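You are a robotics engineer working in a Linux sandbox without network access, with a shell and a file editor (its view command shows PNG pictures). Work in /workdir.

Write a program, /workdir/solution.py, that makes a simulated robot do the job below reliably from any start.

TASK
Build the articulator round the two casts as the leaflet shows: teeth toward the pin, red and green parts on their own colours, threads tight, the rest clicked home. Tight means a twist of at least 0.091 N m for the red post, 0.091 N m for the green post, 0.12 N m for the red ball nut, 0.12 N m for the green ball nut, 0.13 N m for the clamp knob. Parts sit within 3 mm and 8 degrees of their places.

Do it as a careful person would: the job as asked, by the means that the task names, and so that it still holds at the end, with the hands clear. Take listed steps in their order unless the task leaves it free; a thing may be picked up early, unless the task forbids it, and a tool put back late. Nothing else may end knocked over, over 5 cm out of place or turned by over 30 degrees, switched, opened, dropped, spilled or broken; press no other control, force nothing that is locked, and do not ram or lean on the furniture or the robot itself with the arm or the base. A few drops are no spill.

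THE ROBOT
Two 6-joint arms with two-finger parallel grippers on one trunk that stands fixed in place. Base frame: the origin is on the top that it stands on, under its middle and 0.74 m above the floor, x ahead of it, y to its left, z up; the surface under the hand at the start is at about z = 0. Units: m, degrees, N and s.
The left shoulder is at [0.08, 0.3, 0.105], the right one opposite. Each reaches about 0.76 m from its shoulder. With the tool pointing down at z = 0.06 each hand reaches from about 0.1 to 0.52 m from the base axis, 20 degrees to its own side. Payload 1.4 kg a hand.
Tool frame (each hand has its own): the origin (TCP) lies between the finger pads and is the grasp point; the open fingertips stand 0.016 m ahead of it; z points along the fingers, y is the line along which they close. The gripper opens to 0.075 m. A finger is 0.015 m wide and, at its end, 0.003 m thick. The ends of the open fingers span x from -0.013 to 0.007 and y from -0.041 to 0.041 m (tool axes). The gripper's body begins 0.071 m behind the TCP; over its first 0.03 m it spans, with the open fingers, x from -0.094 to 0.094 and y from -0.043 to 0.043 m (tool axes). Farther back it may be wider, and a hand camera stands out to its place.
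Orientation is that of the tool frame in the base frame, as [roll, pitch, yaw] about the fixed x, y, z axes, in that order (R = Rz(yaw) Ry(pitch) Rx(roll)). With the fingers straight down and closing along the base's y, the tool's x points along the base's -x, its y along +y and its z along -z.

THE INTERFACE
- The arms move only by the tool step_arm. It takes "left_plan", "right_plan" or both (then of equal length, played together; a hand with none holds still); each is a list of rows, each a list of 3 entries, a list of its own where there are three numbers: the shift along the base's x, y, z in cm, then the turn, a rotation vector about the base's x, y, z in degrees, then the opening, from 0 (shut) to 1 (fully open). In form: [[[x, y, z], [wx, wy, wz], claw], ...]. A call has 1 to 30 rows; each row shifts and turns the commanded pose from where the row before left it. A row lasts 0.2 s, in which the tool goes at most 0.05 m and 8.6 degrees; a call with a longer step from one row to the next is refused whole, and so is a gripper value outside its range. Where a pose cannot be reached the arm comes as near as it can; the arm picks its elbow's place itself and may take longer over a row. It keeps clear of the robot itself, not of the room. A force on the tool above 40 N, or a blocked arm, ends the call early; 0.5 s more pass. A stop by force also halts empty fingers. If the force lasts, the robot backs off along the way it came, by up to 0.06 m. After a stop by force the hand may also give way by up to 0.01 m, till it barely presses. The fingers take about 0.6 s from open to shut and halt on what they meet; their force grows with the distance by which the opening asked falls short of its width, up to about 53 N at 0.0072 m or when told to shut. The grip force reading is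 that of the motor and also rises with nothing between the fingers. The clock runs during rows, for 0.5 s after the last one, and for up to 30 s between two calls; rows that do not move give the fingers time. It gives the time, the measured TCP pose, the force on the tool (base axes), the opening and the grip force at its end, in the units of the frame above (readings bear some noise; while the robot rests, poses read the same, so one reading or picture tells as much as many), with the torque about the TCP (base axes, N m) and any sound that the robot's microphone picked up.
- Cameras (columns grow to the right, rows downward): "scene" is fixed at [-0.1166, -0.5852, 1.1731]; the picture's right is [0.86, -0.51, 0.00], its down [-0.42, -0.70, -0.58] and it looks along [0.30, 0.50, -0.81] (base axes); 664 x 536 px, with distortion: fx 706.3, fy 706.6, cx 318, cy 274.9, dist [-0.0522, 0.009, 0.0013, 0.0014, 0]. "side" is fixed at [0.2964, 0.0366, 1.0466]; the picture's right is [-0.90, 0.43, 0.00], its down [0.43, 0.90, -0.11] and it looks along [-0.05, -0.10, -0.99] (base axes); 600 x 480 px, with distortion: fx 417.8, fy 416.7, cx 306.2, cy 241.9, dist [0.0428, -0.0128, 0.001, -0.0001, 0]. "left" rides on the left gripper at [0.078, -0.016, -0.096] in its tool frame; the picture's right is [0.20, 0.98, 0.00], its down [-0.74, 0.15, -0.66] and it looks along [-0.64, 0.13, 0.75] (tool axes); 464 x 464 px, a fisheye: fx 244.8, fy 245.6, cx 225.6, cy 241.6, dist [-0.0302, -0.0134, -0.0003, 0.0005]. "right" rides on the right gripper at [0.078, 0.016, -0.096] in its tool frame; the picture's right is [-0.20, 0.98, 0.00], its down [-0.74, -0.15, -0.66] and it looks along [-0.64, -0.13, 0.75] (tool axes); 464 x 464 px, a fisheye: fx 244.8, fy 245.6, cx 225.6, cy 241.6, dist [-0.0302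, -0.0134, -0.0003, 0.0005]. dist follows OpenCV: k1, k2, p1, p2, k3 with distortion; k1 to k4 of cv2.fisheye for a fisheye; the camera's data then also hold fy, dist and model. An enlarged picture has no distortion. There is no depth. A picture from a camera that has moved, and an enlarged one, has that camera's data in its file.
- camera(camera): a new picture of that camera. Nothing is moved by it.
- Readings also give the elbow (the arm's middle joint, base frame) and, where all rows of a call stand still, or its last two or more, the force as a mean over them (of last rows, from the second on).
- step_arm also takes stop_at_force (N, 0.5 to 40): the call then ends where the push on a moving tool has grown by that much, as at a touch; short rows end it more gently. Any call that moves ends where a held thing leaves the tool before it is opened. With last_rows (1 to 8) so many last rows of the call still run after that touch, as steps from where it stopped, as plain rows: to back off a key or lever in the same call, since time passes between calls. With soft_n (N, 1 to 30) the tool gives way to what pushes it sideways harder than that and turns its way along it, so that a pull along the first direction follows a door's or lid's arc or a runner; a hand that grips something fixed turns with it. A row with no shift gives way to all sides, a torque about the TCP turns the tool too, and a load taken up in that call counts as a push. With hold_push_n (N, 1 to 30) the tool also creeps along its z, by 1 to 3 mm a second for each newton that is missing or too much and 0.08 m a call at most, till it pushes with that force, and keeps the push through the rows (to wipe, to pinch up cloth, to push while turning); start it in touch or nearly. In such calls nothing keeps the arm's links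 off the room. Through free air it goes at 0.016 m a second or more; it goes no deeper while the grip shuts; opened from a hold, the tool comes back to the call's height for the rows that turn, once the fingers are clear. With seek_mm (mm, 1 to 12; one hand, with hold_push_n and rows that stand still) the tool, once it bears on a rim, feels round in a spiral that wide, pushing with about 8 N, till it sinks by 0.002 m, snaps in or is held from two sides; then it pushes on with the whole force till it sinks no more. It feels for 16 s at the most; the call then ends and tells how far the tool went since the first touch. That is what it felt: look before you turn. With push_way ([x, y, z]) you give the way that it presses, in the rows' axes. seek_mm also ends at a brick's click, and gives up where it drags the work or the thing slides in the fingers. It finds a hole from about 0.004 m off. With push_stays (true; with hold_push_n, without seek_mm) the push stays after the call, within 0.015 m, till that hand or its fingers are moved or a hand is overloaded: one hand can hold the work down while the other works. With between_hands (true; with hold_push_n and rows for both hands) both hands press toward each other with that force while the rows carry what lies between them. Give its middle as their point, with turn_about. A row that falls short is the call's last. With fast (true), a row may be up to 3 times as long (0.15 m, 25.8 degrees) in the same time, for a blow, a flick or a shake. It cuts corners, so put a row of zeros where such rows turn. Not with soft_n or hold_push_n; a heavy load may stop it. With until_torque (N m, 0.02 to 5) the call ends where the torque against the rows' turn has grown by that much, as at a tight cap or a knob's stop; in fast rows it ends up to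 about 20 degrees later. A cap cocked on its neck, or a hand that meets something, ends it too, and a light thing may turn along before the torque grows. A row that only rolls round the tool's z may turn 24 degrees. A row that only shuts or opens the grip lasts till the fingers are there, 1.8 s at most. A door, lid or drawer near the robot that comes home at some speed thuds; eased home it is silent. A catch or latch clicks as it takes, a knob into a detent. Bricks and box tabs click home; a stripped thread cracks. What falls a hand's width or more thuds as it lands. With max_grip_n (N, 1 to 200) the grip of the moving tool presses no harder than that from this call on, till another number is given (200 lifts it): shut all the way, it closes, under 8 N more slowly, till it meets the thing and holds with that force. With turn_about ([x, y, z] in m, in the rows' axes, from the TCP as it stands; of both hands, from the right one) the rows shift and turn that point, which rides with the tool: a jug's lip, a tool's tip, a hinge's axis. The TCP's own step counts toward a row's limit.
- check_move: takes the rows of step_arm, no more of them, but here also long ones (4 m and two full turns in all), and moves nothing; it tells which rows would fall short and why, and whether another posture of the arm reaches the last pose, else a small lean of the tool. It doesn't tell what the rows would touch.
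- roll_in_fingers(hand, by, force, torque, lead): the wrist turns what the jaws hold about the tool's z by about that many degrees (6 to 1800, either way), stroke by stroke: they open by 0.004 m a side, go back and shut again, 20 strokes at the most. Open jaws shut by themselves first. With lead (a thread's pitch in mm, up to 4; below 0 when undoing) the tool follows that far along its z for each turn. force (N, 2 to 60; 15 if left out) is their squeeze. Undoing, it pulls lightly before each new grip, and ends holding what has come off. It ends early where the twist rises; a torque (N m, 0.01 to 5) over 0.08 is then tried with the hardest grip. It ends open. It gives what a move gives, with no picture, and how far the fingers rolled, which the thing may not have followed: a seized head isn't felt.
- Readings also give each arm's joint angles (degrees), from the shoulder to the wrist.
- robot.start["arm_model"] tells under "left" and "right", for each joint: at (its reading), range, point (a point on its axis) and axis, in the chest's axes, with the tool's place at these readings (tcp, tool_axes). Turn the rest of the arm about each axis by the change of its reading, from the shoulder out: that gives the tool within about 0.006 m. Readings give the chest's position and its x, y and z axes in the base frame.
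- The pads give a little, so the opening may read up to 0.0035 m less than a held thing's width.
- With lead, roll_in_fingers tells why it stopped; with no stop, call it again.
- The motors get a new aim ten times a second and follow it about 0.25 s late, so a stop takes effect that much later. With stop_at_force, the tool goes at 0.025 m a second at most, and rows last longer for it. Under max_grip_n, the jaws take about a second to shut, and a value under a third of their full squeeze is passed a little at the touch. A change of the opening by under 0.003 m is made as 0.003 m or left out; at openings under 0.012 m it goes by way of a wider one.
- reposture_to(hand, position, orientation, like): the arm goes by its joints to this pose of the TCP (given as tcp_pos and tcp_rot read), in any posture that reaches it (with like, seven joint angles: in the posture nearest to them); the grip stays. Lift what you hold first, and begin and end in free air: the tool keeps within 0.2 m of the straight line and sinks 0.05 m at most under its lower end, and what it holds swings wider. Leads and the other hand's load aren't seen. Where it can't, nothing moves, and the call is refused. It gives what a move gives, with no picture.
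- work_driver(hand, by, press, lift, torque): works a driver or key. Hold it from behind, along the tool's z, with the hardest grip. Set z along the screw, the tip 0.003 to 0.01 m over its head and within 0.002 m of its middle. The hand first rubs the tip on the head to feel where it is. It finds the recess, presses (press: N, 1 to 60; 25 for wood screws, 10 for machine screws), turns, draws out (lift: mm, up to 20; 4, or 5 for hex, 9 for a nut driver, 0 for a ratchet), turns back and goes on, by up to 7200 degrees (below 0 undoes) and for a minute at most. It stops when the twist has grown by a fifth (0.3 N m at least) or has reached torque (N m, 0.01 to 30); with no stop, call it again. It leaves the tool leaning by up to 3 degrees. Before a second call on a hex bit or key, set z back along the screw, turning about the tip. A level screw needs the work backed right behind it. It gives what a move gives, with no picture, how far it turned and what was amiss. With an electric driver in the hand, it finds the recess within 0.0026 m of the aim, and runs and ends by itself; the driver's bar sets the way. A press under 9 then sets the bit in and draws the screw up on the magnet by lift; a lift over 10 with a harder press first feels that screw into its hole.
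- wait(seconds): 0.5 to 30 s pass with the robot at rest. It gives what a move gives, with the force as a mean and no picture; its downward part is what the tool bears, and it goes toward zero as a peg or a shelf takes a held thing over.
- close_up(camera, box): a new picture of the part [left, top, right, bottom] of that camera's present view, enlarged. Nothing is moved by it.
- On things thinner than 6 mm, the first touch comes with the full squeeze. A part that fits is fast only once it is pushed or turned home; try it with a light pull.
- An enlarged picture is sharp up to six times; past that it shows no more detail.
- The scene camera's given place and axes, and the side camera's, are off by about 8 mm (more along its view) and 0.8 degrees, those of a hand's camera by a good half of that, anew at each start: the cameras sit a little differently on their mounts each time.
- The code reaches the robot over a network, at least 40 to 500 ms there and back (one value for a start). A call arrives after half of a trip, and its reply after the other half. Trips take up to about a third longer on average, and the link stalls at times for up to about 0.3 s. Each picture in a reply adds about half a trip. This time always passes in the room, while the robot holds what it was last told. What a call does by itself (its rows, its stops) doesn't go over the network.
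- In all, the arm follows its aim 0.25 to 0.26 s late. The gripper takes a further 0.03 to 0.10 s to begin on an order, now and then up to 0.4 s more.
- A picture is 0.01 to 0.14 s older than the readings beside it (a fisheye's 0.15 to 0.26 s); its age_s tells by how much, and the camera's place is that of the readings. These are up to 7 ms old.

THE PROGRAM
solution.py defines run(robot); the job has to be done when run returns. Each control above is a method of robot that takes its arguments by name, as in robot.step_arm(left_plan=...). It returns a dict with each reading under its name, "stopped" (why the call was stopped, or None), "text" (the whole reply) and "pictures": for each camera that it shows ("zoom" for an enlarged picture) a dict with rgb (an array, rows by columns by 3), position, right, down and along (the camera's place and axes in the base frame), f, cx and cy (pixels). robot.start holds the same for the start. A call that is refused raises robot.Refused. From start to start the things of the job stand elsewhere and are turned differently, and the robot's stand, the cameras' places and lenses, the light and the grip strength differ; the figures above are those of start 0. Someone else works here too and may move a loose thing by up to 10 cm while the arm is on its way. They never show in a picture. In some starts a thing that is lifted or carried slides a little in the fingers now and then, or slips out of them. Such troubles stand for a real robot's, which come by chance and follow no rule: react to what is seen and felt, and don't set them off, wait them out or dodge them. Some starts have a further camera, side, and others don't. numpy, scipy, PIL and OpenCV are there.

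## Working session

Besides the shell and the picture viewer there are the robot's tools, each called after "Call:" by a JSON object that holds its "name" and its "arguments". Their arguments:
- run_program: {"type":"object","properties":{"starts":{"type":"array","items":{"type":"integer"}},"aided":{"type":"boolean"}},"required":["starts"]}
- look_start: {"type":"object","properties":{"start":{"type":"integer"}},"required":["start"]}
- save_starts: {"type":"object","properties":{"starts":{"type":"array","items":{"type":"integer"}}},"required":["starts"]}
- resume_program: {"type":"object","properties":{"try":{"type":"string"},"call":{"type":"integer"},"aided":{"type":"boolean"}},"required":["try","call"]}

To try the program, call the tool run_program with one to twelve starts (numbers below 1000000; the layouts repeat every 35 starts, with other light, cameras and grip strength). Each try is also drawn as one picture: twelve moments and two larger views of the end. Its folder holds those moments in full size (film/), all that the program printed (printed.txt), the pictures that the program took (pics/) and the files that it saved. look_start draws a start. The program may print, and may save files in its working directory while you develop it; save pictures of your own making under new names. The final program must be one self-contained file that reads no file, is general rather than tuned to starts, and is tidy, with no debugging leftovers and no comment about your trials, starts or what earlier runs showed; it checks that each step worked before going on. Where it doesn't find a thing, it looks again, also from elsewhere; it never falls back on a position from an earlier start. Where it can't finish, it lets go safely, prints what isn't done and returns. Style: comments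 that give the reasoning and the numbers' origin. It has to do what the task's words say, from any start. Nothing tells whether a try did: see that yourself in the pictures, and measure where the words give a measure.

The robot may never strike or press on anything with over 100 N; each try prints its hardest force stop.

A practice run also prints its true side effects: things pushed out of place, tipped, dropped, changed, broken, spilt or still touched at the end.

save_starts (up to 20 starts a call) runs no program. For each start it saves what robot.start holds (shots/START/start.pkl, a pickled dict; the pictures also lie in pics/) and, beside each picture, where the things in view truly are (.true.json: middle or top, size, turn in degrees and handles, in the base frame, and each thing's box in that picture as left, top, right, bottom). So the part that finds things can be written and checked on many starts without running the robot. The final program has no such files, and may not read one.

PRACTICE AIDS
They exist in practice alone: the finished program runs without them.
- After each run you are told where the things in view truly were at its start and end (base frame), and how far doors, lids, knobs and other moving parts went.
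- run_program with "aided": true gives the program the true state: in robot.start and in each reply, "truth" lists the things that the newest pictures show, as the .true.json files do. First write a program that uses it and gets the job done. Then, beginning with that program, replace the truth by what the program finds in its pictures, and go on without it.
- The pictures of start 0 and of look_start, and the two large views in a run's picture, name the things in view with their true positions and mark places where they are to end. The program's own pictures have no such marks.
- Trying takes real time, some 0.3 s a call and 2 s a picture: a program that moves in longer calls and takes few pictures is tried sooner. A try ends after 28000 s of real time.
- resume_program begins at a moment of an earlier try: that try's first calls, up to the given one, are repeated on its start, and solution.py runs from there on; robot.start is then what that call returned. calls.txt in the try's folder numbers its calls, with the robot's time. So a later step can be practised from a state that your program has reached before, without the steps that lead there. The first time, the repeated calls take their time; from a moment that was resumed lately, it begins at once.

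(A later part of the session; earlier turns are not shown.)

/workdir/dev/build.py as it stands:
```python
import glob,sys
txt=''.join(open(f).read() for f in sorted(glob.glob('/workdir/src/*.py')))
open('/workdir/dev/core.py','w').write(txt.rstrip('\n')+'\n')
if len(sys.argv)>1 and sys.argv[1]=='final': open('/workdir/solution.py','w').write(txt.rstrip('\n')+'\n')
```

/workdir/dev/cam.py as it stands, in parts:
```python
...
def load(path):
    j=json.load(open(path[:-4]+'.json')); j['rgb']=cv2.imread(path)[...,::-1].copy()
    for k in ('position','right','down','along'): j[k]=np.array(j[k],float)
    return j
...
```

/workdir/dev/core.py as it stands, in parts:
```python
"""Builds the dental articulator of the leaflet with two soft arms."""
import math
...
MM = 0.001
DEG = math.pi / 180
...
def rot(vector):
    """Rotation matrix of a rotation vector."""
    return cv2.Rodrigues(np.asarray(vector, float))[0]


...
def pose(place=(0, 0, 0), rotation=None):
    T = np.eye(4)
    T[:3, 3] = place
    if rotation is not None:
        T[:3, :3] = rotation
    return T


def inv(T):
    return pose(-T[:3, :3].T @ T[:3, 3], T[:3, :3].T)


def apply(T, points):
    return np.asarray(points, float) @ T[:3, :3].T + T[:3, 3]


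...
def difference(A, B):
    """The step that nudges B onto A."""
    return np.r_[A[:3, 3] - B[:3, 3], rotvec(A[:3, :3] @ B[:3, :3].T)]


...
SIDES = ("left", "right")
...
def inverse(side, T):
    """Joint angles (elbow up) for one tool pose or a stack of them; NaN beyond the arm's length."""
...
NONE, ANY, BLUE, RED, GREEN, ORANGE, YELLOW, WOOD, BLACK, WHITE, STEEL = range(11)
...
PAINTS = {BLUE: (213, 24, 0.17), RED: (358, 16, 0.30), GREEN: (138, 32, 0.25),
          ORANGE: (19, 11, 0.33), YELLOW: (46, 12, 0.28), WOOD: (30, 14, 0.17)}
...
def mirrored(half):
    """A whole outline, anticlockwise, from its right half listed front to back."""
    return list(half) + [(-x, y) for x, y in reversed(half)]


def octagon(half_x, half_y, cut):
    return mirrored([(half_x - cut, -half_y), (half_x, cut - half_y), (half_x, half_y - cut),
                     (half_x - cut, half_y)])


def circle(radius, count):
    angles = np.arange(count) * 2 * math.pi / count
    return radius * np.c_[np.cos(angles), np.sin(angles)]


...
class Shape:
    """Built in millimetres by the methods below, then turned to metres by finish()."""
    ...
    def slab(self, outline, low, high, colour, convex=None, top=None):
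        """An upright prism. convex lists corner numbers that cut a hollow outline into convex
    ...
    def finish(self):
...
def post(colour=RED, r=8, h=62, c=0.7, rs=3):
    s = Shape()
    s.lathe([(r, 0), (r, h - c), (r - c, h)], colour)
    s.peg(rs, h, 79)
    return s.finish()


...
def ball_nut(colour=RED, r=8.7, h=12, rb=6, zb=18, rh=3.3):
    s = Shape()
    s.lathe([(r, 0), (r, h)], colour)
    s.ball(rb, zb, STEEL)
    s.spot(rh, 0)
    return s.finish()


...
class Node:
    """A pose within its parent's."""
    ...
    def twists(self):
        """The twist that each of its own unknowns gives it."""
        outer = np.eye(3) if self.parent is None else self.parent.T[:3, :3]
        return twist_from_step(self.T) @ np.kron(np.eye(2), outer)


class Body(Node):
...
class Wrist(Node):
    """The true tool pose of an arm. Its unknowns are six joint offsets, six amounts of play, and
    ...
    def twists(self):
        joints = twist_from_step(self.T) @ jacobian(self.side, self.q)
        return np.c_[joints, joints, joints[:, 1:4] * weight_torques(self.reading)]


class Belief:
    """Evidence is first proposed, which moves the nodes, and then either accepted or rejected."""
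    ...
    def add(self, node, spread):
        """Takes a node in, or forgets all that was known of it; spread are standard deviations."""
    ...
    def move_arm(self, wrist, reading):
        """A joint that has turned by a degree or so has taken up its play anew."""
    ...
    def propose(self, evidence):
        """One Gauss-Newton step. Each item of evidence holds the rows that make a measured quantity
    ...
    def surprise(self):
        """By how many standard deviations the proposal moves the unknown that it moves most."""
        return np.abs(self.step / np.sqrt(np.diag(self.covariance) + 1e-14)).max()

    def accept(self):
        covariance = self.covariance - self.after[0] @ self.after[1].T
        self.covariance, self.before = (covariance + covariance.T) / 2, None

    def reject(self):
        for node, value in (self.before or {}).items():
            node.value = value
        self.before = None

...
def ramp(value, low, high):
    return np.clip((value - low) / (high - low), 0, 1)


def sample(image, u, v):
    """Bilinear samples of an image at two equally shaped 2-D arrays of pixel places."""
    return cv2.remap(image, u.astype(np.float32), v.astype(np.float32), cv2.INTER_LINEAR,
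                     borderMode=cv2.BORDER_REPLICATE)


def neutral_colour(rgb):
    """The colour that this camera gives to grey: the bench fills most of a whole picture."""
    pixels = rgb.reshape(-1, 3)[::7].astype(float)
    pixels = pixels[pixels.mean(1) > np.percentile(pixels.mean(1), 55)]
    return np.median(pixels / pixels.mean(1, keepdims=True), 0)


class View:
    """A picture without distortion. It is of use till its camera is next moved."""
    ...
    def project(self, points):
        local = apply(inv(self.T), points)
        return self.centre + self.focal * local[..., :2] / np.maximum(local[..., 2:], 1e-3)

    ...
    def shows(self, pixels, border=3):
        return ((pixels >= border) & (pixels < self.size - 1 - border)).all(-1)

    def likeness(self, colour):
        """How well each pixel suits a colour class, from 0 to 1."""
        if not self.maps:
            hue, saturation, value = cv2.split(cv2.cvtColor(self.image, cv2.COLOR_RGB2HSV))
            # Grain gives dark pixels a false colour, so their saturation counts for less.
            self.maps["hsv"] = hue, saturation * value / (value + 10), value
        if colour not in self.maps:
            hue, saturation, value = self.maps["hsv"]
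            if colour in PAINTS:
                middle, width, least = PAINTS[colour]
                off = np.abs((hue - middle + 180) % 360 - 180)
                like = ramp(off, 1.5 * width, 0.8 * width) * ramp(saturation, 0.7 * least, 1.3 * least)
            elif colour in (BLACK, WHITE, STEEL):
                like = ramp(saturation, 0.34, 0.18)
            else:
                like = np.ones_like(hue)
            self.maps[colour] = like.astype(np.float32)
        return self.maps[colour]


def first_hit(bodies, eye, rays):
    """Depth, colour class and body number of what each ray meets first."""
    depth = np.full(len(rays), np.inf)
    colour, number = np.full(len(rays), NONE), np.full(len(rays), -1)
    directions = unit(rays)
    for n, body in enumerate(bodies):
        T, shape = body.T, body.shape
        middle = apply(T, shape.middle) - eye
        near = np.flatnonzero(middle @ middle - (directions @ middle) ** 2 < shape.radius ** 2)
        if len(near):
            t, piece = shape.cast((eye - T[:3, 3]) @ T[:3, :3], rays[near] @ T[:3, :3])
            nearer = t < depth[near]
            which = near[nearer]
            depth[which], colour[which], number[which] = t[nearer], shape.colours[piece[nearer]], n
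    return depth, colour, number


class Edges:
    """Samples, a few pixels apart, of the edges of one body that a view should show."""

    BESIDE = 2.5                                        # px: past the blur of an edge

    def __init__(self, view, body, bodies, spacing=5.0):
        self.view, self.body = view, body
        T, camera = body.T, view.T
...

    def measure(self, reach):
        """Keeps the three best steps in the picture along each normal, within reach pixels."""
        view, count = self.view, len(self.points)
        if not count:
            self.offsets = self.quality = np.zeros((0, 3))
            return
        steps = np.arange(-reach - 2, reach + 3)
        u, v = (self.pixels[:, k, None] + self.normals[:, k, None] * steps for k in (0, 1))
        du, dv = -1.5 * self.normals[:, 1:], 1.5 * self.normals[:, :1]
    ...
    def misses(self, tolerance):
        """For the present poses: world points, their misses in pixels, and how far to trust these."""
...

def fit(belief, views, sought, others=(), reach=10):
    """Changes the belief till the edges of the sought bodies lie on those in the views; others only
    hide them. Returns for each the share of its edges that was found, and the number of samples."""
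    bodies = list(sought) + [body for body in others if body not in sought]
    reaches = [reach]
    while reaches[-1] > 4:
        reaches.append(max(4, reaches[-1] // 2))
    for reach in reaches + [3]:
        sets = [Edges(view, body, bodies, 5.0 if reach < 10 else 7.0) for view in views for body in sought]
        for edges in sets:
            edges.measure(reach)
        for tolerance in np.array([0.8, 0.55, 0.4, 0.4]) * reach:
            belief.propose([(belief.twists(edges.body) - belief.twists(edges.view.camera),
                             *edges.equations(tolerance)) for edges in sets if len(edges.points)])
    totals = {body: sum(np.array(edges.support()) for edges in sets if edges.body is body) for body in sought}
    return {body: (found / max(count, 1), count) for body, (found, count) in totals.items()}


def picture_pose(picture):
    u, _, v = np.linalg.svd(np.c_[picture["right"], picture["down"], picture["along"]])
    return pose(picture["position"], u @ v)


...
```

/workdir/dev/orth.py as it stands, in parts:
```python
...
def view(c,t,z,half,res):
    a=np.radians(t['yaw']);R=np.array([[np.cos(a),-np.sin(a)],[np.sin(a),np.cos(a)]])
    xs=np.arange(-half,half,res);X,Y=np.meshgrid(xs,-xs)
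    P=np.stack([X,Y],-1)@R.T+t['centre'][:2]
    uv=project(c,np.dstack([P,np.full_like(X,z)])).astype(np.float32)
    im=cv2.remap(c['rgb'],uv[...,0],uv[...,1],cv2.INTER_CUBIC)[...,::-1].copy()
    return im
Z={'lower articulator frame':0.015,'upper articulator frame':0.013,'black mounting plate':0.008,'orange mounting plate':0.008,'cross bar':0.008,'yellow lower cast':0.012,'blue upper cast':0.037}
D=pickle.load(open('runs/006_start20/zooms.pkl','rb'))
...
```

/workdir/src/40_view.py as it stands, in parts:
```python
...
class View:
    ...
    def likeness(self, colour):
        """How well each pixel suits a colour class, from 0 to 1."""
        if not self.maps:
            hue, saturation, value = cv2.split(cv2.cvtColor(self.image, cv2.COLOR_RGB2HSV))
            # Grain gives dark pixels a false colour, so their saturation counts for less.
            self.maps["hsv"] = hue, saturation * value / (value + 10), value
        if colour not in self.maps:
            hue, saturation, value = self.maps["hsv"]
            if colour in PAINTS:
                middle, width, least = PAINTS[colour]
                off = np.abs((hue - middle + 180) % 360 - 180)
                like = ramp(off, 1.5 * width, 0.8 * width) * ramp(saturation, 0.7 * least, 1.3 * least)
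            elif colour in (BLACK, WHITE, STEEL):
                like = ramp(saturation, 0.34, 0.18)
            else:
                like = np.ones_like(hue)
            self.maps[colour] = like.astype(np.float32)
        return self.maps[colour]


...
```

View /workdir/tmp/m.png

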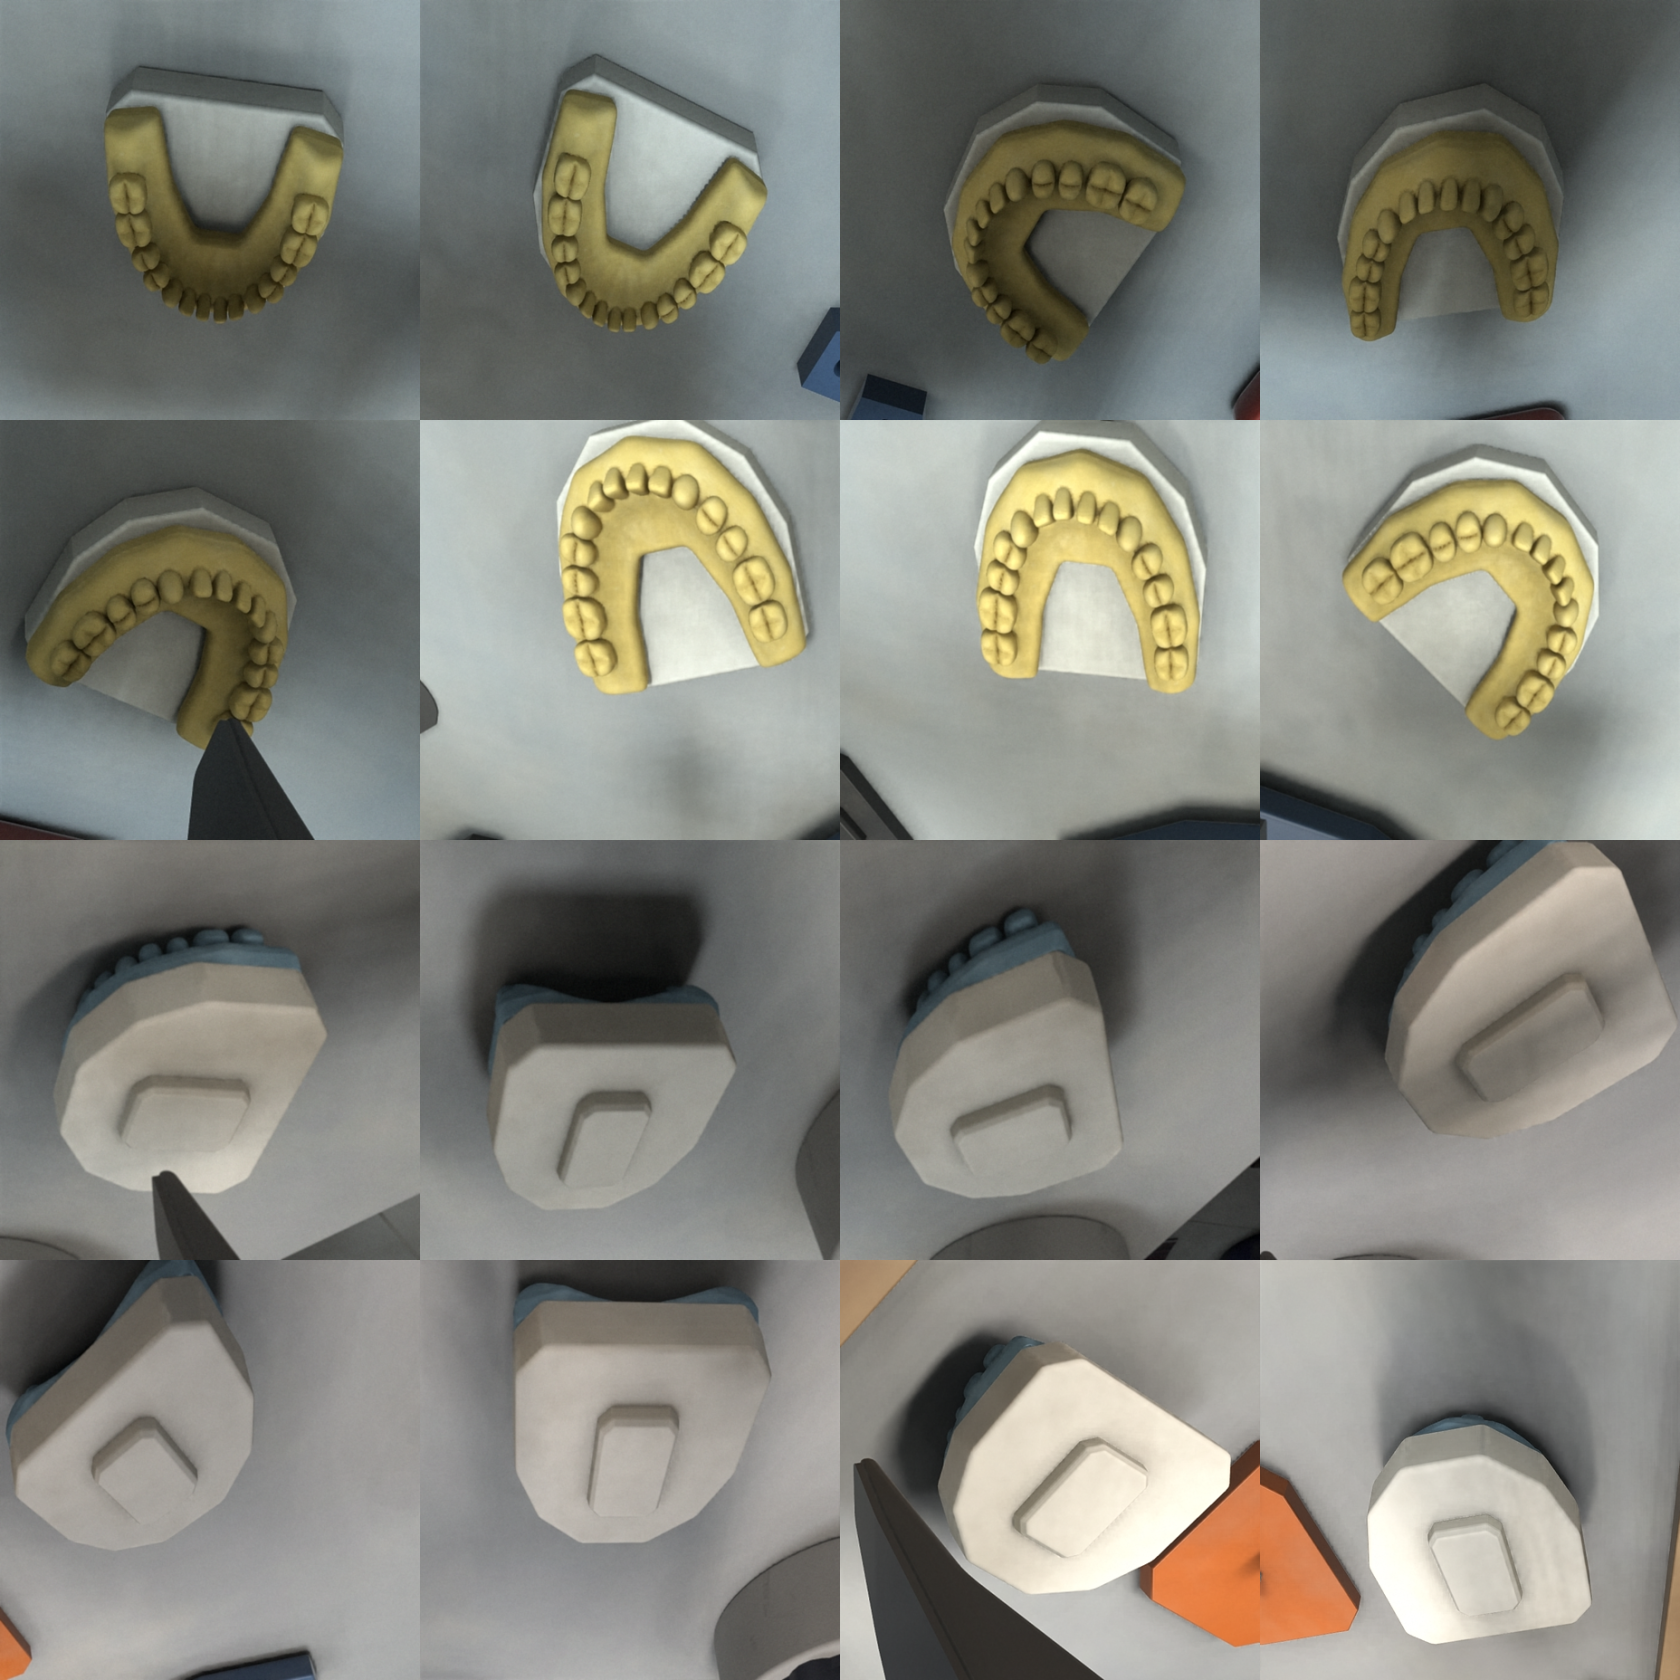

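```bash
cd /workdir && python3 - <<'E'
s=open('src/40_view.py').read()
s=s.replace('''        return self.maps[colour]

''','''        return self.maps[colour]

    def steps(self, colour, lone, shrink):
        """For a coarse search: 16 maps, one for each direction, of how well a place suits an edge that
        has the colour in that direction and, if lone, not in the other. They are shrunk by a factor."""
        def shrunk(image):
            return cv2.resize(image, None, fx=1 / shrink, fy=1 / shrink, interpolation=cv2.INTER_AREA)
        if ("slopes", shrink) not in self.maps:
            image = shrunk(self.image)
            du, dv = (cv2.Sobel(image, -1, 1 - k, k) / 4 / (image.mean(2, keepdims=True) + 30) for k in (0, 1))
            uu, uv, vv = (du * du).sum(2), (du * dv).sum(2), (dv * dv).sum(2)
            squares = [c * c * uu + 2 * c * s * uv + s * s * vv for c, s in circle(1, 16)[:8].tolist()]
            self.maps["slopes", shrink] = [square / (square + 0.09 ** 2) * ramp(square / (uu + vv + 1e-9), 0.6, 0.9)
                                           for square in squares]
        if (colour, lone, shrink) not in self.maps:
            like, maps = shrunk(self.likeness(colour)), []
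            for k, (c, s) in enumerate(circle(1.6, 16)):
                ahead, behind = (cv2.warpAffine(like, np.array([[1, 0, -g * c], [0, 1, -g * s]]), like.shape[::-1])
                                 for g in (1, -1))
                suits = self.maps["slopes", shrink][k % 8] * (0.15 + 0.85 * ahead)
                if lone and colour in PAINTS:
                    suits *= 1 - 0.7 * behind
                maps.append(cv2.GaussianBlur(cv2.dilate(suits, np.ones((3, 3))), (3, 3), 0.8))
            self.maps[colour, lone, shrink] = (np.array(maps) * 255).astype(np.uint8)
        return self.maps[colour, lone, shrink]

''',1)
s=s.replace('''    def measure(self, reach):''','''    def slide(self, shifts, shrink):
        """How well the edges suit the picture when moved by each of the shifts (in shrunk pixels)."""
        painted = np.isin(self.colours, list(PAINTS)) * 2 + (self.colours > ANY)
        side = (painted[1] >= painted[0]).astype(int)
        colours, lone = np.maximum(self.colours[side, np.arange(len(side))], ANY), self.colours[0] != self.colours[1]
        toward = self.normals * (2 * side - 1)[:, None]
        direction = np.round(np.arctan2(toward[:, 1], toward[:, 0]) * 8 / math.pi).astype(int) % 16
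        places = np.round((self.pixels + 0.5) / shrink - 0.5).astype(int)
        weight, total = np.where(self.plain, 1.0, 0.25).astype(np.float32), np.zeros(len(shifts), np.float32)
        for colour, alone in set(zip(colours.tolist(), lone.tolist())):
            rows, maps = (colours == colour) & (lone == alone), self.view.steps(colour, alone, shrink)
            u, v = ((places[rows, k, None] + shifts[:, k]).clip(0, maps.shape[2 - k] - 1) for k in (0, 1))
            total += weight[rows] @ maps[direction[rows, None], v, u]
        return total / (255 * max(weight.sum(), 1))

    def measure(self, reach):''',1)
s=s.replace('''def fit(belief, views, sought, others=(), reach=10):
    """Changes the belief till the edges of the sought bodies lie on those in the views; others only
    hide them. Returns for each the share of its edges that was found, and the number of samples."""
    bodies = list(sought) + [body for body in others if body not in sought]
''','''def square_of(reach, step=1):
    line = np.arange(-(reach // step), reach // step + 1) * step
    return np.stack(np.meshgrid(line, line), -1).reshape(-1, 2)


def catch(belief, view, body, bodies):
    """Evidence of where in the picture a body is, from sliding its edges as far as it is in doubt."""
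    edges = Edges(view, body, bodies, 8.0)
    if len(edges.points) < 8:
        return []
    middle, camera = apply(body.T, edges.points.mean(0)), view.T
    local = apply(inv(camera), middle)
    gradient = np.c_[np.eye(2), -local[:2] / local[2]] @ camera[:3, :3].T * view.focal / local[2]
    doubt = gradient @ belief.doubt(body, view.camera, middle)[:3, :3] @ gradient.T + np.eye(2)
    reach = 3.5 * math.sqrt(np.linalg.eigvalsh(doubt)[1])
    if reach < 9:
        return []
    shrink = int(np.clip(round(0.6 * MM * view.focal / local[2]), 2, 4))
    shifts = square_of(min(int(reach / shrink), 70))
    far = ((shifts @ np.linalg.inv(doubt)) * shifts).sum(1) * shrink ** 2
    shifts, far = shifts[far < 16], far[far < 16]
    shift = shifts[np.argmax(edges.slide(shifts, shrink) - 0.004 * far)] * shrink
    rows = np.c_[gradient, np.cross(middle, gradient)] @ (belief.twists(body) - belief.twists(view.camera))
    return [(rows, np.eye(2) / shrink ** 2, shift / shrink ** 2)]


def fit(belief, views, sought, others=(), reach=10):
    """Proposes the belief that lays the edges of the sought bodies on those in the views; others only
    hide them. Returns for each the share of its edges that was found, and the number of samples."""
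    bodies = list(sought) + [body for body in others if body not in sought]
    belief.propose([item for view in views for body in sought for item in catch(belief, view, body, bodies)])
''')
open('src/40_view.py','w').write(s)
E
cat >> src/32_parts.py <<'E'

def cast_outline(x1=10, x2=23, y2=-16, y3=-2, y4=21, x5=23, w=29.5):
    return mirrored([(x1, -27), (x2, y2), (w, y3), (w, y4), (x5, 27)])


def lower_cast(h=11, lean=0, x1=10, x2=23, y2=-16, y3=-2, y4=21, x5=23, w=29.5):
    s = Shape()
    outline = np.array(cast_outline(x1, x2, y2, y3, y4, x5, w))
    s.slab(outline, 0, h, WHITE, top=outline * (1 - lean / 28))
    return s.finish()


def upper_cast(low=24, h=37, lean=0, x1=10, x2=23, y2=-16, y3=-2, y4=21, x5=23, w=29.5, bx=10, by=14, bc=3, taper=1):
    s = Shape()
    outline = np.array(cast_outline(x1, x2, y2, y3, y4, x5, w))
    s.slab(outline * (1 - lean / 28), low, h, WHITE, top=outline)
    s.slab(octagon(bx, by, bc), h, 42, WHITE, top=octagon(bx - taper, by - taper, bc))
    return s.finish()

E
python3 dev/build.py
cat > dev/dbg.py <<'E'
from core import *
import pickle,core
np.set_printoptions(precision=2,suppress=True,linewidth=200)
DQ={'left':np.array([-1.1,-0.3,1.2,-2.3,-0.8,4.0])*DEG,'right':np.array([-0.45,0.3,1.2,-0.1,1.1,2.7])*DEG}
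def mkview(p,cam=None,neutral=None):
    return View(p['rgb'],p['f'],(p['cx'],p['cy']),cam or Node(picture_pose(p)),neutral_colour(p['rgb']) if neutral is None else neutral)
def overlay(view,sought,others=(),scale=2,text=None):
    im=cv2.resize(np.clip(255*(view.image.clip(0,255)/255)**0.8,0,255).astype(np.uint8)[...,::-1],None,fx=scale,fy=scale,interpolation=cv2.INTER_CUBIC)
    bodies=list(sought)+[b for b in others if b not in sought]
    for b in sought:
        e=Edges(view,b,bodies,4.0);e.measure(3)
        if not len(e.points): continue
        tr=e.misses(2.0)[2]
        for p,t,pl in zip(e.pixels,tr,e.plain):
            c=(0,255,0) if t>0.4 else ((0,0,255) if pl else (0,200,255))
            cv2.circle(im,tuple(int(round(x*8)) for x in (p+0.5)*scale-0.5),8,c,-1,cv2.LINE_AA,3)
    if text: cv2.putText(im,text,(3,16),0,0.55,(0,0,0),3);cv2.putText(im,text,(3,16),0,0.55,(255,255,255),1)
    return im
def sheet(ims,cols,path='/workdir/tmp/m.png',size=None):
    if size: ims=[cv2.resize(i,None,fx=size/max(i.shape[:2]),fy=size/max(i.shape[:2]),interpolation=cv2.INTER_AREA) for i in ims]
    h=max(i.shape[0] for i in ims);w=max(i.shape[1] for i in ims)
    ims=[cv2.copyMakeBorder(i,0,h-i.shape[0],0,w-i.shape[1],0) for i in ims]
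    while len(ims)%cols: ims.append(ims[0]*0)
    cv2.imwrite(path,np.vstack([np.hstack(ims[i:i+cols]) for i in range(0,len(ims),cols)]))
def nominal_mount(side):
    g=1 if side=='right' else -1
    u,_,v=np.linalg.svd(np.array([[-g*0.2029,0.9792,0],[-0.7385,-g*0.1531,-0.6567],[-0.643,-g*0.1332,0.7542]]).T)
    return pose([0.0783,g*0.0162,-0.0963],u@v)
E
cat > dev/ds.py <<'E'
# calibrates the logged data sets; saves per-picture camera poses
import sys,time; sys.path.insert(0,'/workdir/dev')
from dbg import *
B={'lower articulator frame':lower_frame,'black mounting plate':black_plate,'yellow lower cast':lower_cast,'blue upper cast':upper_cast,'orange mounting plate':orange_plate,'cross bar':cross_bar,'upper articulator frame':upper_frame,'guide pin':guide_pin,'pin table':pin_table,'red post':lambda **k:post(RED,**k),'green post':lambda **k:post(GREEN,**k),'red ball nut':lambda **k:ball_nut(RED,**k),'green ball nut':lambda **k:ball_nut(GREEN,**k),'clamp knob':clamp_knob,'joint cap':joint_cap,'support pin':support_pin}
def truepose(t,sh):
    R=rot(Z*t['yaw']*DEG);m=sh.middle.copy();m[2]=t['size'][2]/2
    T=pose(t['centre'],R)@pose(-m)
    if not t['tilt']: T[2,3]=0.01 if T[2,3]>0.006 else 0
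    return T
if __name__=='__main__':
  out=[];ims=[]
  for run in ('011_start28','013_start34','013_start11','013_start24'):
    D=pickle.load(open(f'runs/{run}/parts.pkl','rb'));th,log=D[:2]
    b=Belief();W={};Cm={};bod={}
    for side in SIDES:
        W[side]=Wrist(side,np.zeros(6));W[side].value[:6]=DQ[side];b.add(W[side],Wrist.SPREAD*np.r_[[.5]*6,[1]*9]);Cm[side]=Node(nominal_mount(side),W[side]);b.add(Cm[side],[.004]*3+[.5*DEG]*3)
    for i,t in enumerate(th):
        if t['tilt'] or 'nut' in t['name'] or t['name'] in('guide pin','yellow lower cast','blue upper cast'): continue
        sh=B[t['name']]();bod[i]=Body(sh,truepose(t,sh));b.add(bod[i],[.0004,.0004,.0001,.001,.001,.005])
    for ps in range(2):
      for l in sorted(log,key=lambda l:0 not in l['pics']) if ps==0 else log:
        if not l['pics']: continue
        side=l['side'];w=W[side];p0=list(l['pics'].values())[0]
        b.move_arm(w,inverse(side,picture_pose(p0)@inv(nominal_mount(side))));b.move_arm(w,w.reading)
        for i,p in l['pics'].items():
            if i not in bod: continue
            v=mkview(p,Cm[side],l.get('neutral'));t0=time.time();r=fit(b,[v],[bod[i]],[x for x in bod.values()])[bod[i]];su=b.surprise()
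            if ps==0: print(run,side,th[i]['name'],'%.2f %d su %.1f %.2fs'%(*r,su,time.time()-t0))
            if r[0]>0.35 and su<5: b.accept()
            else: b.reject()
        if ps:
            for i,p in l['pics'].items(): out.append(dict(run=run,t=th[i],pic=p,T=Cm[side].T,cov=b.doubt(Cm[side]),neutral=l.get('neutral'),others=[(th[j]['name'],x.T) for j,x in bod.items() if j!=i]))
    for side in SIDES: print(run,side,W[side].value[:6]/DEG,W[side].value[12:]/DEG,difference(Cm[side].value,nominal_mount(side))/([MM]*3+[DEG]*3))
  pickle.dump(out,open('tmp/ds.pkl','wb'))
E
python3 dev/ds.py 2>&1 | awk '{printf "%s | ", $0; if (NR%3==0) print ""}' | sed 's/_start//g;s/articulator //g;s/mounting //g' | cut -c1-330
```

```text
Traceback (most recent call last): |   File "/workdir/dev/ds.py", line 27, in <module> |     v=mkview(p,Cm[side],l.get('neutral'));t0=time.time();r=fit(b,[v],[bod[i]],[x for x in bod.values()])[bod[i]];su=b.surprise() | 
```

```bash
cd /workdir && sed -i 's/        if not self.maps:/        if "hsv" not in self.maps:/' src/40_view.py && python3 dev/build.py && export OMP_NUM_THREADS=1 && python3 dev/ds.py > tmp/ds.txt 2>&1; grep -v '\[' tmp/ds.txt | awk '{n=$3$4; printf "%s:%s/%s ", substr(n,1,7), $(NF-4), $(NF-1)}'; echo; grep '\[' tmp/ds.txt; tail -3 tmp/ds.txt | head -1
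```

```text
lowerar:0.66/1.3 orangem:0.75/0.9 pintabl:0.66/0.9 lowerar:0.69/1.1 pintabl:0.62/1.1 redpost:0.74/0.9 clampkn:0.42/0.6 jointca:0.64/0.8 lowerar:0.57/1.9 pintabl:0.69/0.8 clampkn:0.48/1.2 lowerar:0.58/1.0 orangem:0.69/0.9 jointca:0.50/2.2 lowerar:0.65/1.2 orangem:0.69/0.3 jointca:0.72/1.7 jointca:0.47/1.3 lowerar:0.60/1.1 redpost:0.70/1.7 greenpo:0.40/1.9 clampkn:0.52/1.2 jointca:0.71/1.0 jointca:0.62/0.5 lowerar:0.58/0.5 blackmo:0.82/1.5 orangem:0.65/0.9 pintabl:0.61/2.1 redpost:0.79/1.1 greenpo:0.67/1.6 clampkn:0.24/0.2 jointca:0.43/0.8 lowerar:0.57/1.3 pintabl:0.34/0.3 upperar:0.62/1.2 orangem:0.60/3.0 upperar:0.75/1.0 orangem:0.73/1.6 redpost:0.70/0.8 greenpo:0.43/0.4 clampkn:0.45/0.3 jointca:0.60/1.6 jointca:0.65/0.3 crossba:0.44/2.5 greenpo:0.56/2.4 crossba:0.42/1.6 redpost:0.78/0.9 greenpo:0.72/0.7 crossba:0.66/1.3 greenpo:0.42/0.3 jointca:0.62/0.6 jointca:0.62/0.4 crossba:0.36/0.5 lowerar:0.73/1.5 lowerar:0.51/1.8 lowerar:0.53/1.2 lowerar:0.56/1.0 lowerar:0.64/0.6 lowerar:0.54/2.2 lowerar:0.56/0.6 lowerar:0.51/1.0 blackmo:0.76/2.3 blackmo:0.85/1.2 blackmo:0.72/2.7 blackmo:0.77/2.2 blackmo:0.80/1.6 upperar:0.36/2.8 upperar:0.67/2.7 upperar:0.66/3.6 upperar:0.77/2.4 lowerar:0.08/1.2 lowerar:0.54/3.1 lowerar:0.63/1.0 lowerar:0.72/1.1 lowerar:0.68/1.3 lowerar:0.63/0.8 lowerar:0.57/0.7 blackmo:0.86/1.1 blackmo:0.83/0.6 blackmo:0.70/0.8 blackmo:0.73/0.9 lowerar:0.61/2.5 lowerar:0.69/1.4 lowerar:0.53/1.3 lowerar:0.58/0.7 lowerar:0.58/1.1 lowerar:0.62/1.8 lowerar:0.64/3.3 lowerar:0.59/1.0 lowerar:0.66/0.6 blackmo:0.79/0.7 blackmo:0.78/1.2 upperar:0.51/1.6 upperar:0.67/1.7 upperar:0.71/1.3 upperar:0.69/1.2 upperar:0.56/1.0 
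011_start28 left [-1.6  -0.42  0.1  -1.27 -1.41  4.2 ] [ 0.01  0.36 -0.04] [-0.07 -2.03 -4.13 -0.57 -0.03  0.07]
011_start28 right [0.06 0.3  0.26 0.3  1.31 3.5 ] [ 0.01  0.6  -0.4 ] [ 7.76 -0.54 -3.92  0.05 -0.14  0.28]
013_start34 left [-1.52 -1.18  1.7  -2.73 -1.13  2.01] [ 0.1  -0.28  1.1 ] [ 1.6  -0.52 -5.66 -0.4   0.14 -0.2 ]
013_start34 right [-0.46  0.33  1.01 -0.2   0.56  3.09] [-0.    0.25  0.66] [-2.08  4.75  0.43 -0.84  0.08 -0.13]
013_start11 left [ 0.59 -0.15  0.83  0.56 -0.43 -0.29] [0.04 0.22 0.4 ] [ 1.12 -4.05 -1.73 -0.06 -0.45 -0.32]
013_start11 right [-0.12  0.35  0.09  0.38  0.66  1.66] [-0.    0.19  0.08] [ 4.12  0.38  1.19  0.01  0.1  -0.09]
013_start24 left [-0.7  -0.46  1.09 -1.81 -0.29  1.28] [-0.02  0.2   0.38] [-6.14  4.3  -8.88 -0.43 -0.47 -0.38]
013_start24 right [ 1.94 -0.21  0.69 -2.58  2.12  4.03] [ 0.06  0.09 -0.15] [  1.95   0.28 -10.51   0.34  -0.22   0.16]
013_start24 left upper articulator frame 0.56 407 su 1.0 0.05s
```

```bash
cd /workdir && cat > dev/shapefit.py <<'E'
from ds import *
from scipy.spatial import cKDTree
import inspect
def defaults(f): return {k:v.default for k,v in inspect.signature(f).parameters.items() if k not in('colour','g')}
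def shapefit(build,p,sig,items,iters=6,verbose=True,reach=5):
    """items: dicts with view, make(p)->(belief, sought bodies with .kw, others)"""
    p=dict(p);p0=dict(p);names=list(sig)
    for it in range(iters):
        H=np.diag([sig[n]**-2. for n in names]);g=H@np.array([p0[n]-p[n] for n in names]);sc=[];cache={}
        def shapes(kw):
            key=tuple(kw.items())
            if key not in cache: cache[key]=build(**p,**kw),{n:[(d,build(**dict(p,**{n:p[n]+d}),**kw)) for d in(0.02,-0.02)] for n in names}
            return cache[key]
        for views,bel,sought,others in items:
            for b in sought: b.shape=shapes(b.kw)[0]
            if it==0: fit(bel,views,sought,others)
            keep=core.catch;core.catch=lambda *a:[]
            pr=bel.propose;first=[1]
            def skip(ev):
                if first: first.pop()
                else: pr(ev)
            bel.propose=skip;r=fit(bel,views,sought,others,reach=reach);bel.propose=pr;core.catch=keep
            s=np.mean([x[0] for x in r.values()]);sc.append(s)
            if s<0.25: continue
            n0=len(bel.covariance);N=np.linalg.inv(bel.covariance);pa=-N@bel.step;Cc=np.zeros((len(names),n0))
            for v in views:
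              for b in sought:
                sh,pert=shapes(b.kw);e=Edges(v,b,sought+others,2.5);e.measure(reach)
                if len(e.points)<10: continue
                w,miss,tr=e.misses(1.5 if it>1 else 2.5);T=b.T
                grad=np.stack([((v.project(w+1e-5*a)-v.project(w))*e.normals).sum(1)/1e-5 for a in np.eye(3)],1)
                A=np.c_[grad,np.cross(w,grad)]@(bel.twists(b)-bel.twists(v.camera))
                eye=(v.T[:3,3]-T[:3,3])@T[:3,:3];P=sh.outline(eye)[0];idx=cKDTree(P).query(e.points)[1];Bm=np.zeros((len(w),len(names)))
                for k,n in enumerate(names):
                    for d,s2 in pert[n]:
                        P2=s2.outline(eye)[0]
                        if len(P2)==len(P) and abs(P2-P).max()<0.3*MM: Bm[:,k]=((apply(T,P2[idx])-w)*grad).sum(1)/d;break
                N+=(A.T*tr)@A;pa+=(A.T*tr)@miss;Cc+=(Bm.T*tr)@A;H+=(Bm.T*tr)@Bm;g+=(Bm.T*tr)@miss
            Ni=np.linalg.inv(N);H-=Cc@Ni@Cc.T;g-=Cc@Ni@pa
        d=np.linalg.solve(H,g)
        for n,x in zip(names,d): p[n]+=float(np.clip(x*1.3,-1,1))
    sd=np.sqrt(np.diag(np.linalg.inv(H)))
    if verbose: print(build.__name__,' '.join(f'{n}={p[n]:.2f}({s:.2f})' for n,s in zip(names,sd)),'| score',np.round(np.sort(sc),2)[[0,len(sc)//2,-1]],len(sc))
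    return p
DS=pickle.load(open('/workdir/tmp/ds.pkl','rb'));SH={k:f() for k,f in B.items()}
def items_for(key,build,flat=True,poses=None):
    items=[]
    for d in DS:
        t=d['t']
        if key not in t['name']: continue
        kw={'colour':RED if 'red' in t['name'] else GREEN} if ('post' in key or 'nut' in key) else {}
        sh=build(**kw);bel=Belief();cam=Node(d['T']);bel.add(cam,[1]*6);bel.covariance[:]=d['cov']+np.diag([.0002]*3+[.05*DEG]*3)**2
        b=Body(sh,truepose(t,sh) if poses is None else poses(t,sh));b.kw=kw;bel.add(b,[.002,.002,.0001,.001,.001,.02] if flat else [.002]*3+[.1]*3)
        items.append(([mkview(d['pic'],cam,d['neutral'])],bel,[b],[Body(SH[n],T) for n,T in d['others']]))
    return items
def show(items,n=8): return [overlay(v[0],s,o,scale=1) for v,b,s,o in items[::max(1,len(items)//n)][:n]]
E
cat > dev/sf1.py <<'E'
import sys; sys.path.insert(0,'/workdir/dev')
from shapefit import *
ims=[]
for key,f,fixed in (('lower art',lower_frame,''),('post',post,'r'),('cross',cross_bar,''),('black',black_plate,''),('pin table',pin_table,''),('orange',orange_plate,''),('upper art',upper_frame,''),('knob',clamp_knob,''),('cap',joint_cap,'rh'),('blue',upper_cast,''),('yellow',lower_cast,'')):
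    if len(sys.argv)>1 and key not in sys.argv[1:]: continue
    it=items_for(key,f)[:14];p=defaults(f);shapefit(f,p,{k:1.5 for k in p if k not in fixed.split()},it,iters=7);ims+=show(it,2)
sheet(ims,6,size=330)
E
export OMP_NUM_THREADS=1; time python3 dev/sf1.py
```

```text
lower_frame foot=3.35(0.11) top=15.43(0.10) hs=26.84(0.11) hd=22.78(0.11) hp=21.68(0.12) | score [0.55 0.58 0.69] 14
post h=62.01(0.03) c=0.56(0.01) rs=2.99(0.01) | score [0.42 0.71 0.8 ] 11
cross_bar w=9.85(0.04) cx=4.79(0.14) cy=4.96(0.16) rh=3.50(0.06) hx=50.16(0.09) h=7.57(0.05) | score [0.36 0.49 0.74] 4
black_plate h=7.83(0.02) cut=7.95(0.01) bx=9.93(0.01) by=13.93(0.01) bc=2.81(0.03) taper=1.23(0.01) rh=3.07(0.01) top=12.89(0.03) | score [0.73 0.82 0.87] 12
pin_table r=14.05(0.01) c=0.59(0.01) h=9.61(0.03) | score [0.64 0.72 0.76] 5
orange_plate h=7.89(0.03) cut=7.84(0.03) hd=14.89(0.08) yd=-17.17(0.05) rd=2.47(0.03) top=29.95(0.07) | score [0.64 0.7  0.78] 6
upper_frame h=12.82(0.04) a=11.02(0.03) b=20.05(0.02) c=-25.90(0.17) d=28.01(0.04) e=41.98(0.04) hp=18.68(0.08) hm=19.66(0.12) rm=2.51(0.04) ym=46.05(0.06) r0=3.43(0.04) r1=2.91(0.04) r2=4.37(0.03) front=-74.98(0.04) | score [0.45 0.73 0.83] 11
clamp_knob r=12.89(0.02) h=12.04(0.07) | score [0.38 0.52 0.71] 5
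joint_cap r=11.04(0.01) h=7.98(0.04) r2=8.53(0.01) top=10.56(0.04) | score [0.55 0.65 0.73] 11
upper_cast low=22.56(0.04) h=36.25(0.03) lean=-0.09(0.02) x1=9.92(0.05) x2=23.26(0.04) y2=-17.34(0.05) y3=-3.20(0.06) y4=21.03(0.03) x5=23.20(0.04) w=29.76(0.02) bx=9.62(0.02) by=14.35(0.02) bc=2.29(0.04) taper=0.87(0.02) | score [0.5  0.61 0.74] 13
lower_cast h=10.37(0.04) lean=0.20(0.01) x1=10.09(0.04) x2=23.25(0.04) y2=-17.34(0.04) y3=-3.32(0.06) y4=21.09(0.04) x5=23.21(0.04) w=29.69(0.02) | score [0.34 0.5  0.57] 14
real	0m16.215s
user	0m15.924s
sys	0m0.297s
```

View /workdir/tmp/m.png

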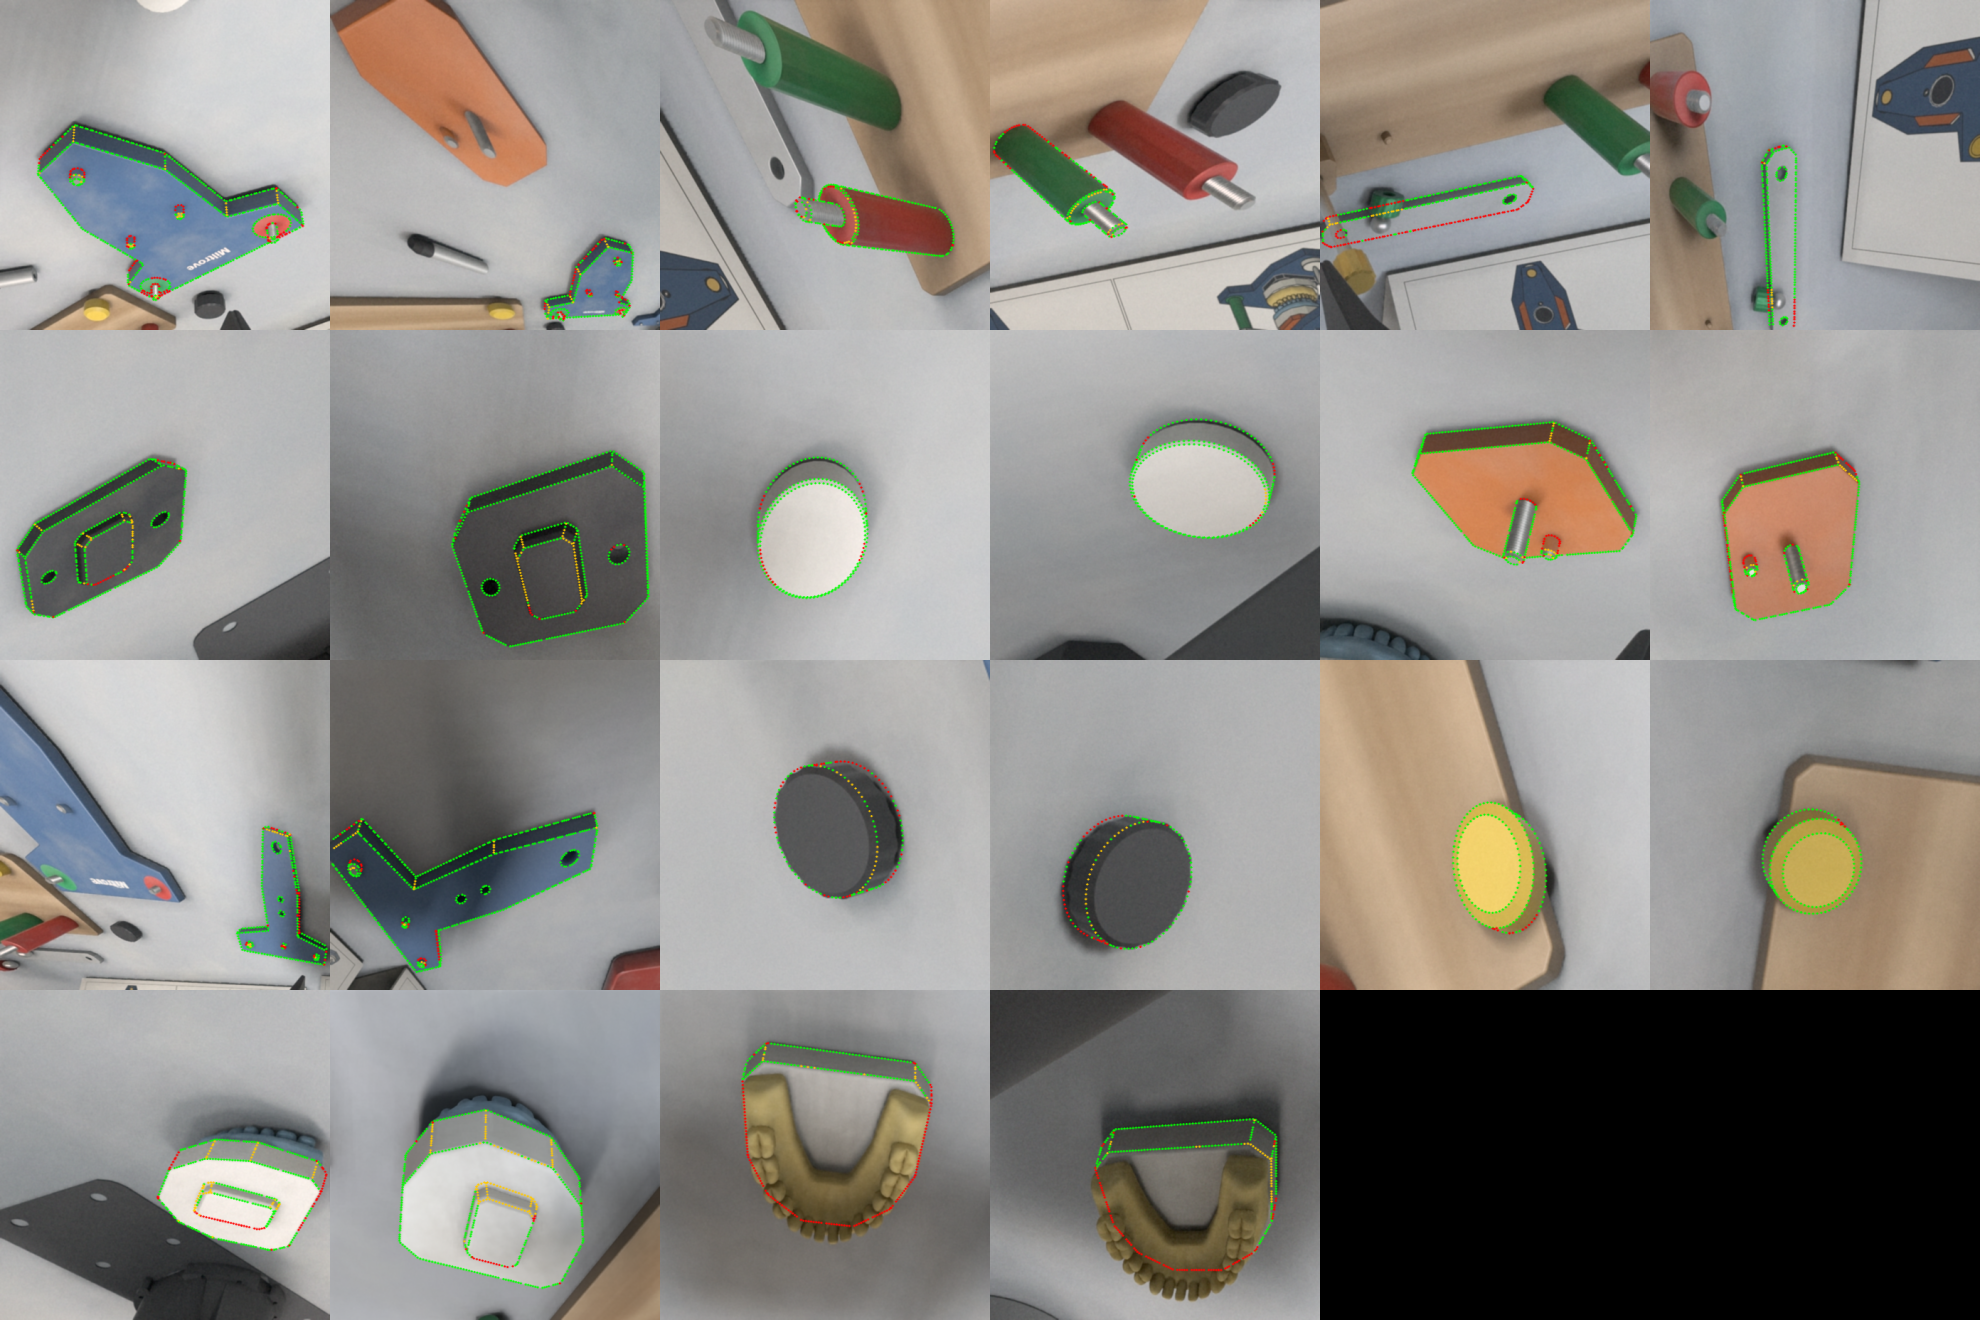

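```bash
cd /workdir && cat > dev/sf2.py <<'E'
import sys; sys.path.insert(0,'/workdir/dev')
from shapefit import *
kw=dict(x1=10,x2=23.3,y2=-17.3,y3=-3.3,y4=21,x5=23.2,w=29.7)
ims=[]
for key,f,col,zs in(('yellow',lambda:lower_cast(h=10.5,**kw),YELLOW,(11,15,20,24,28,31)),('blue',lambda:upper_cast(low=22.5,h=36.5,**kw),BLUE,(1,4,8,12,16,21))):
    it=items_for(key,f);g=np.arange(-35,35,.25)*MM;A,Bv=np.meshgrid(g,-g)
    for v,b,s,o in it: fit(b,v,s,o)
    for z in zs:
        acc=[];rgb=[]
        for v,b,s,o in it:
            uv=v[0].project(apply(s[0].T,np.stack([A,Bv,A*0+z*MM],-1)));ok=v[0].shows(uv)
            l=sample(v[0].likeness(col),uv[...,0],uv[...,1])
            if key=='blue':
                P=apply(s[0].T,np.stack([A,Bv,A*0+z*MM],-1)).reshape(-1,3);e=v[0].T[:3,3];ok&=(first_hit(s,e,P-e)[0]>1).reshape(A.shape)
            acc.append(np.where(ok,l,np.nan))
        m=np.nanmean(acc,0);im=cv2.applyColorMap((np.nan_to_num(m)**2*255).astype(np.uint8),cv2.COLORMAP_VIRIDIS)
        for k in range(-30,31,10):
            for j in range(-30,31,10): cv2.circle(im,(140+4*k,140+4*j),1,(0,0,255),-1)
        cv2.putText(im,str(z),(3,14),0,.5,(255,255,255));ims.append(im)
sheet(ims,6)
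E
python3 dev/sf2.py 2>/dev/null
```

```text
(no output)
```

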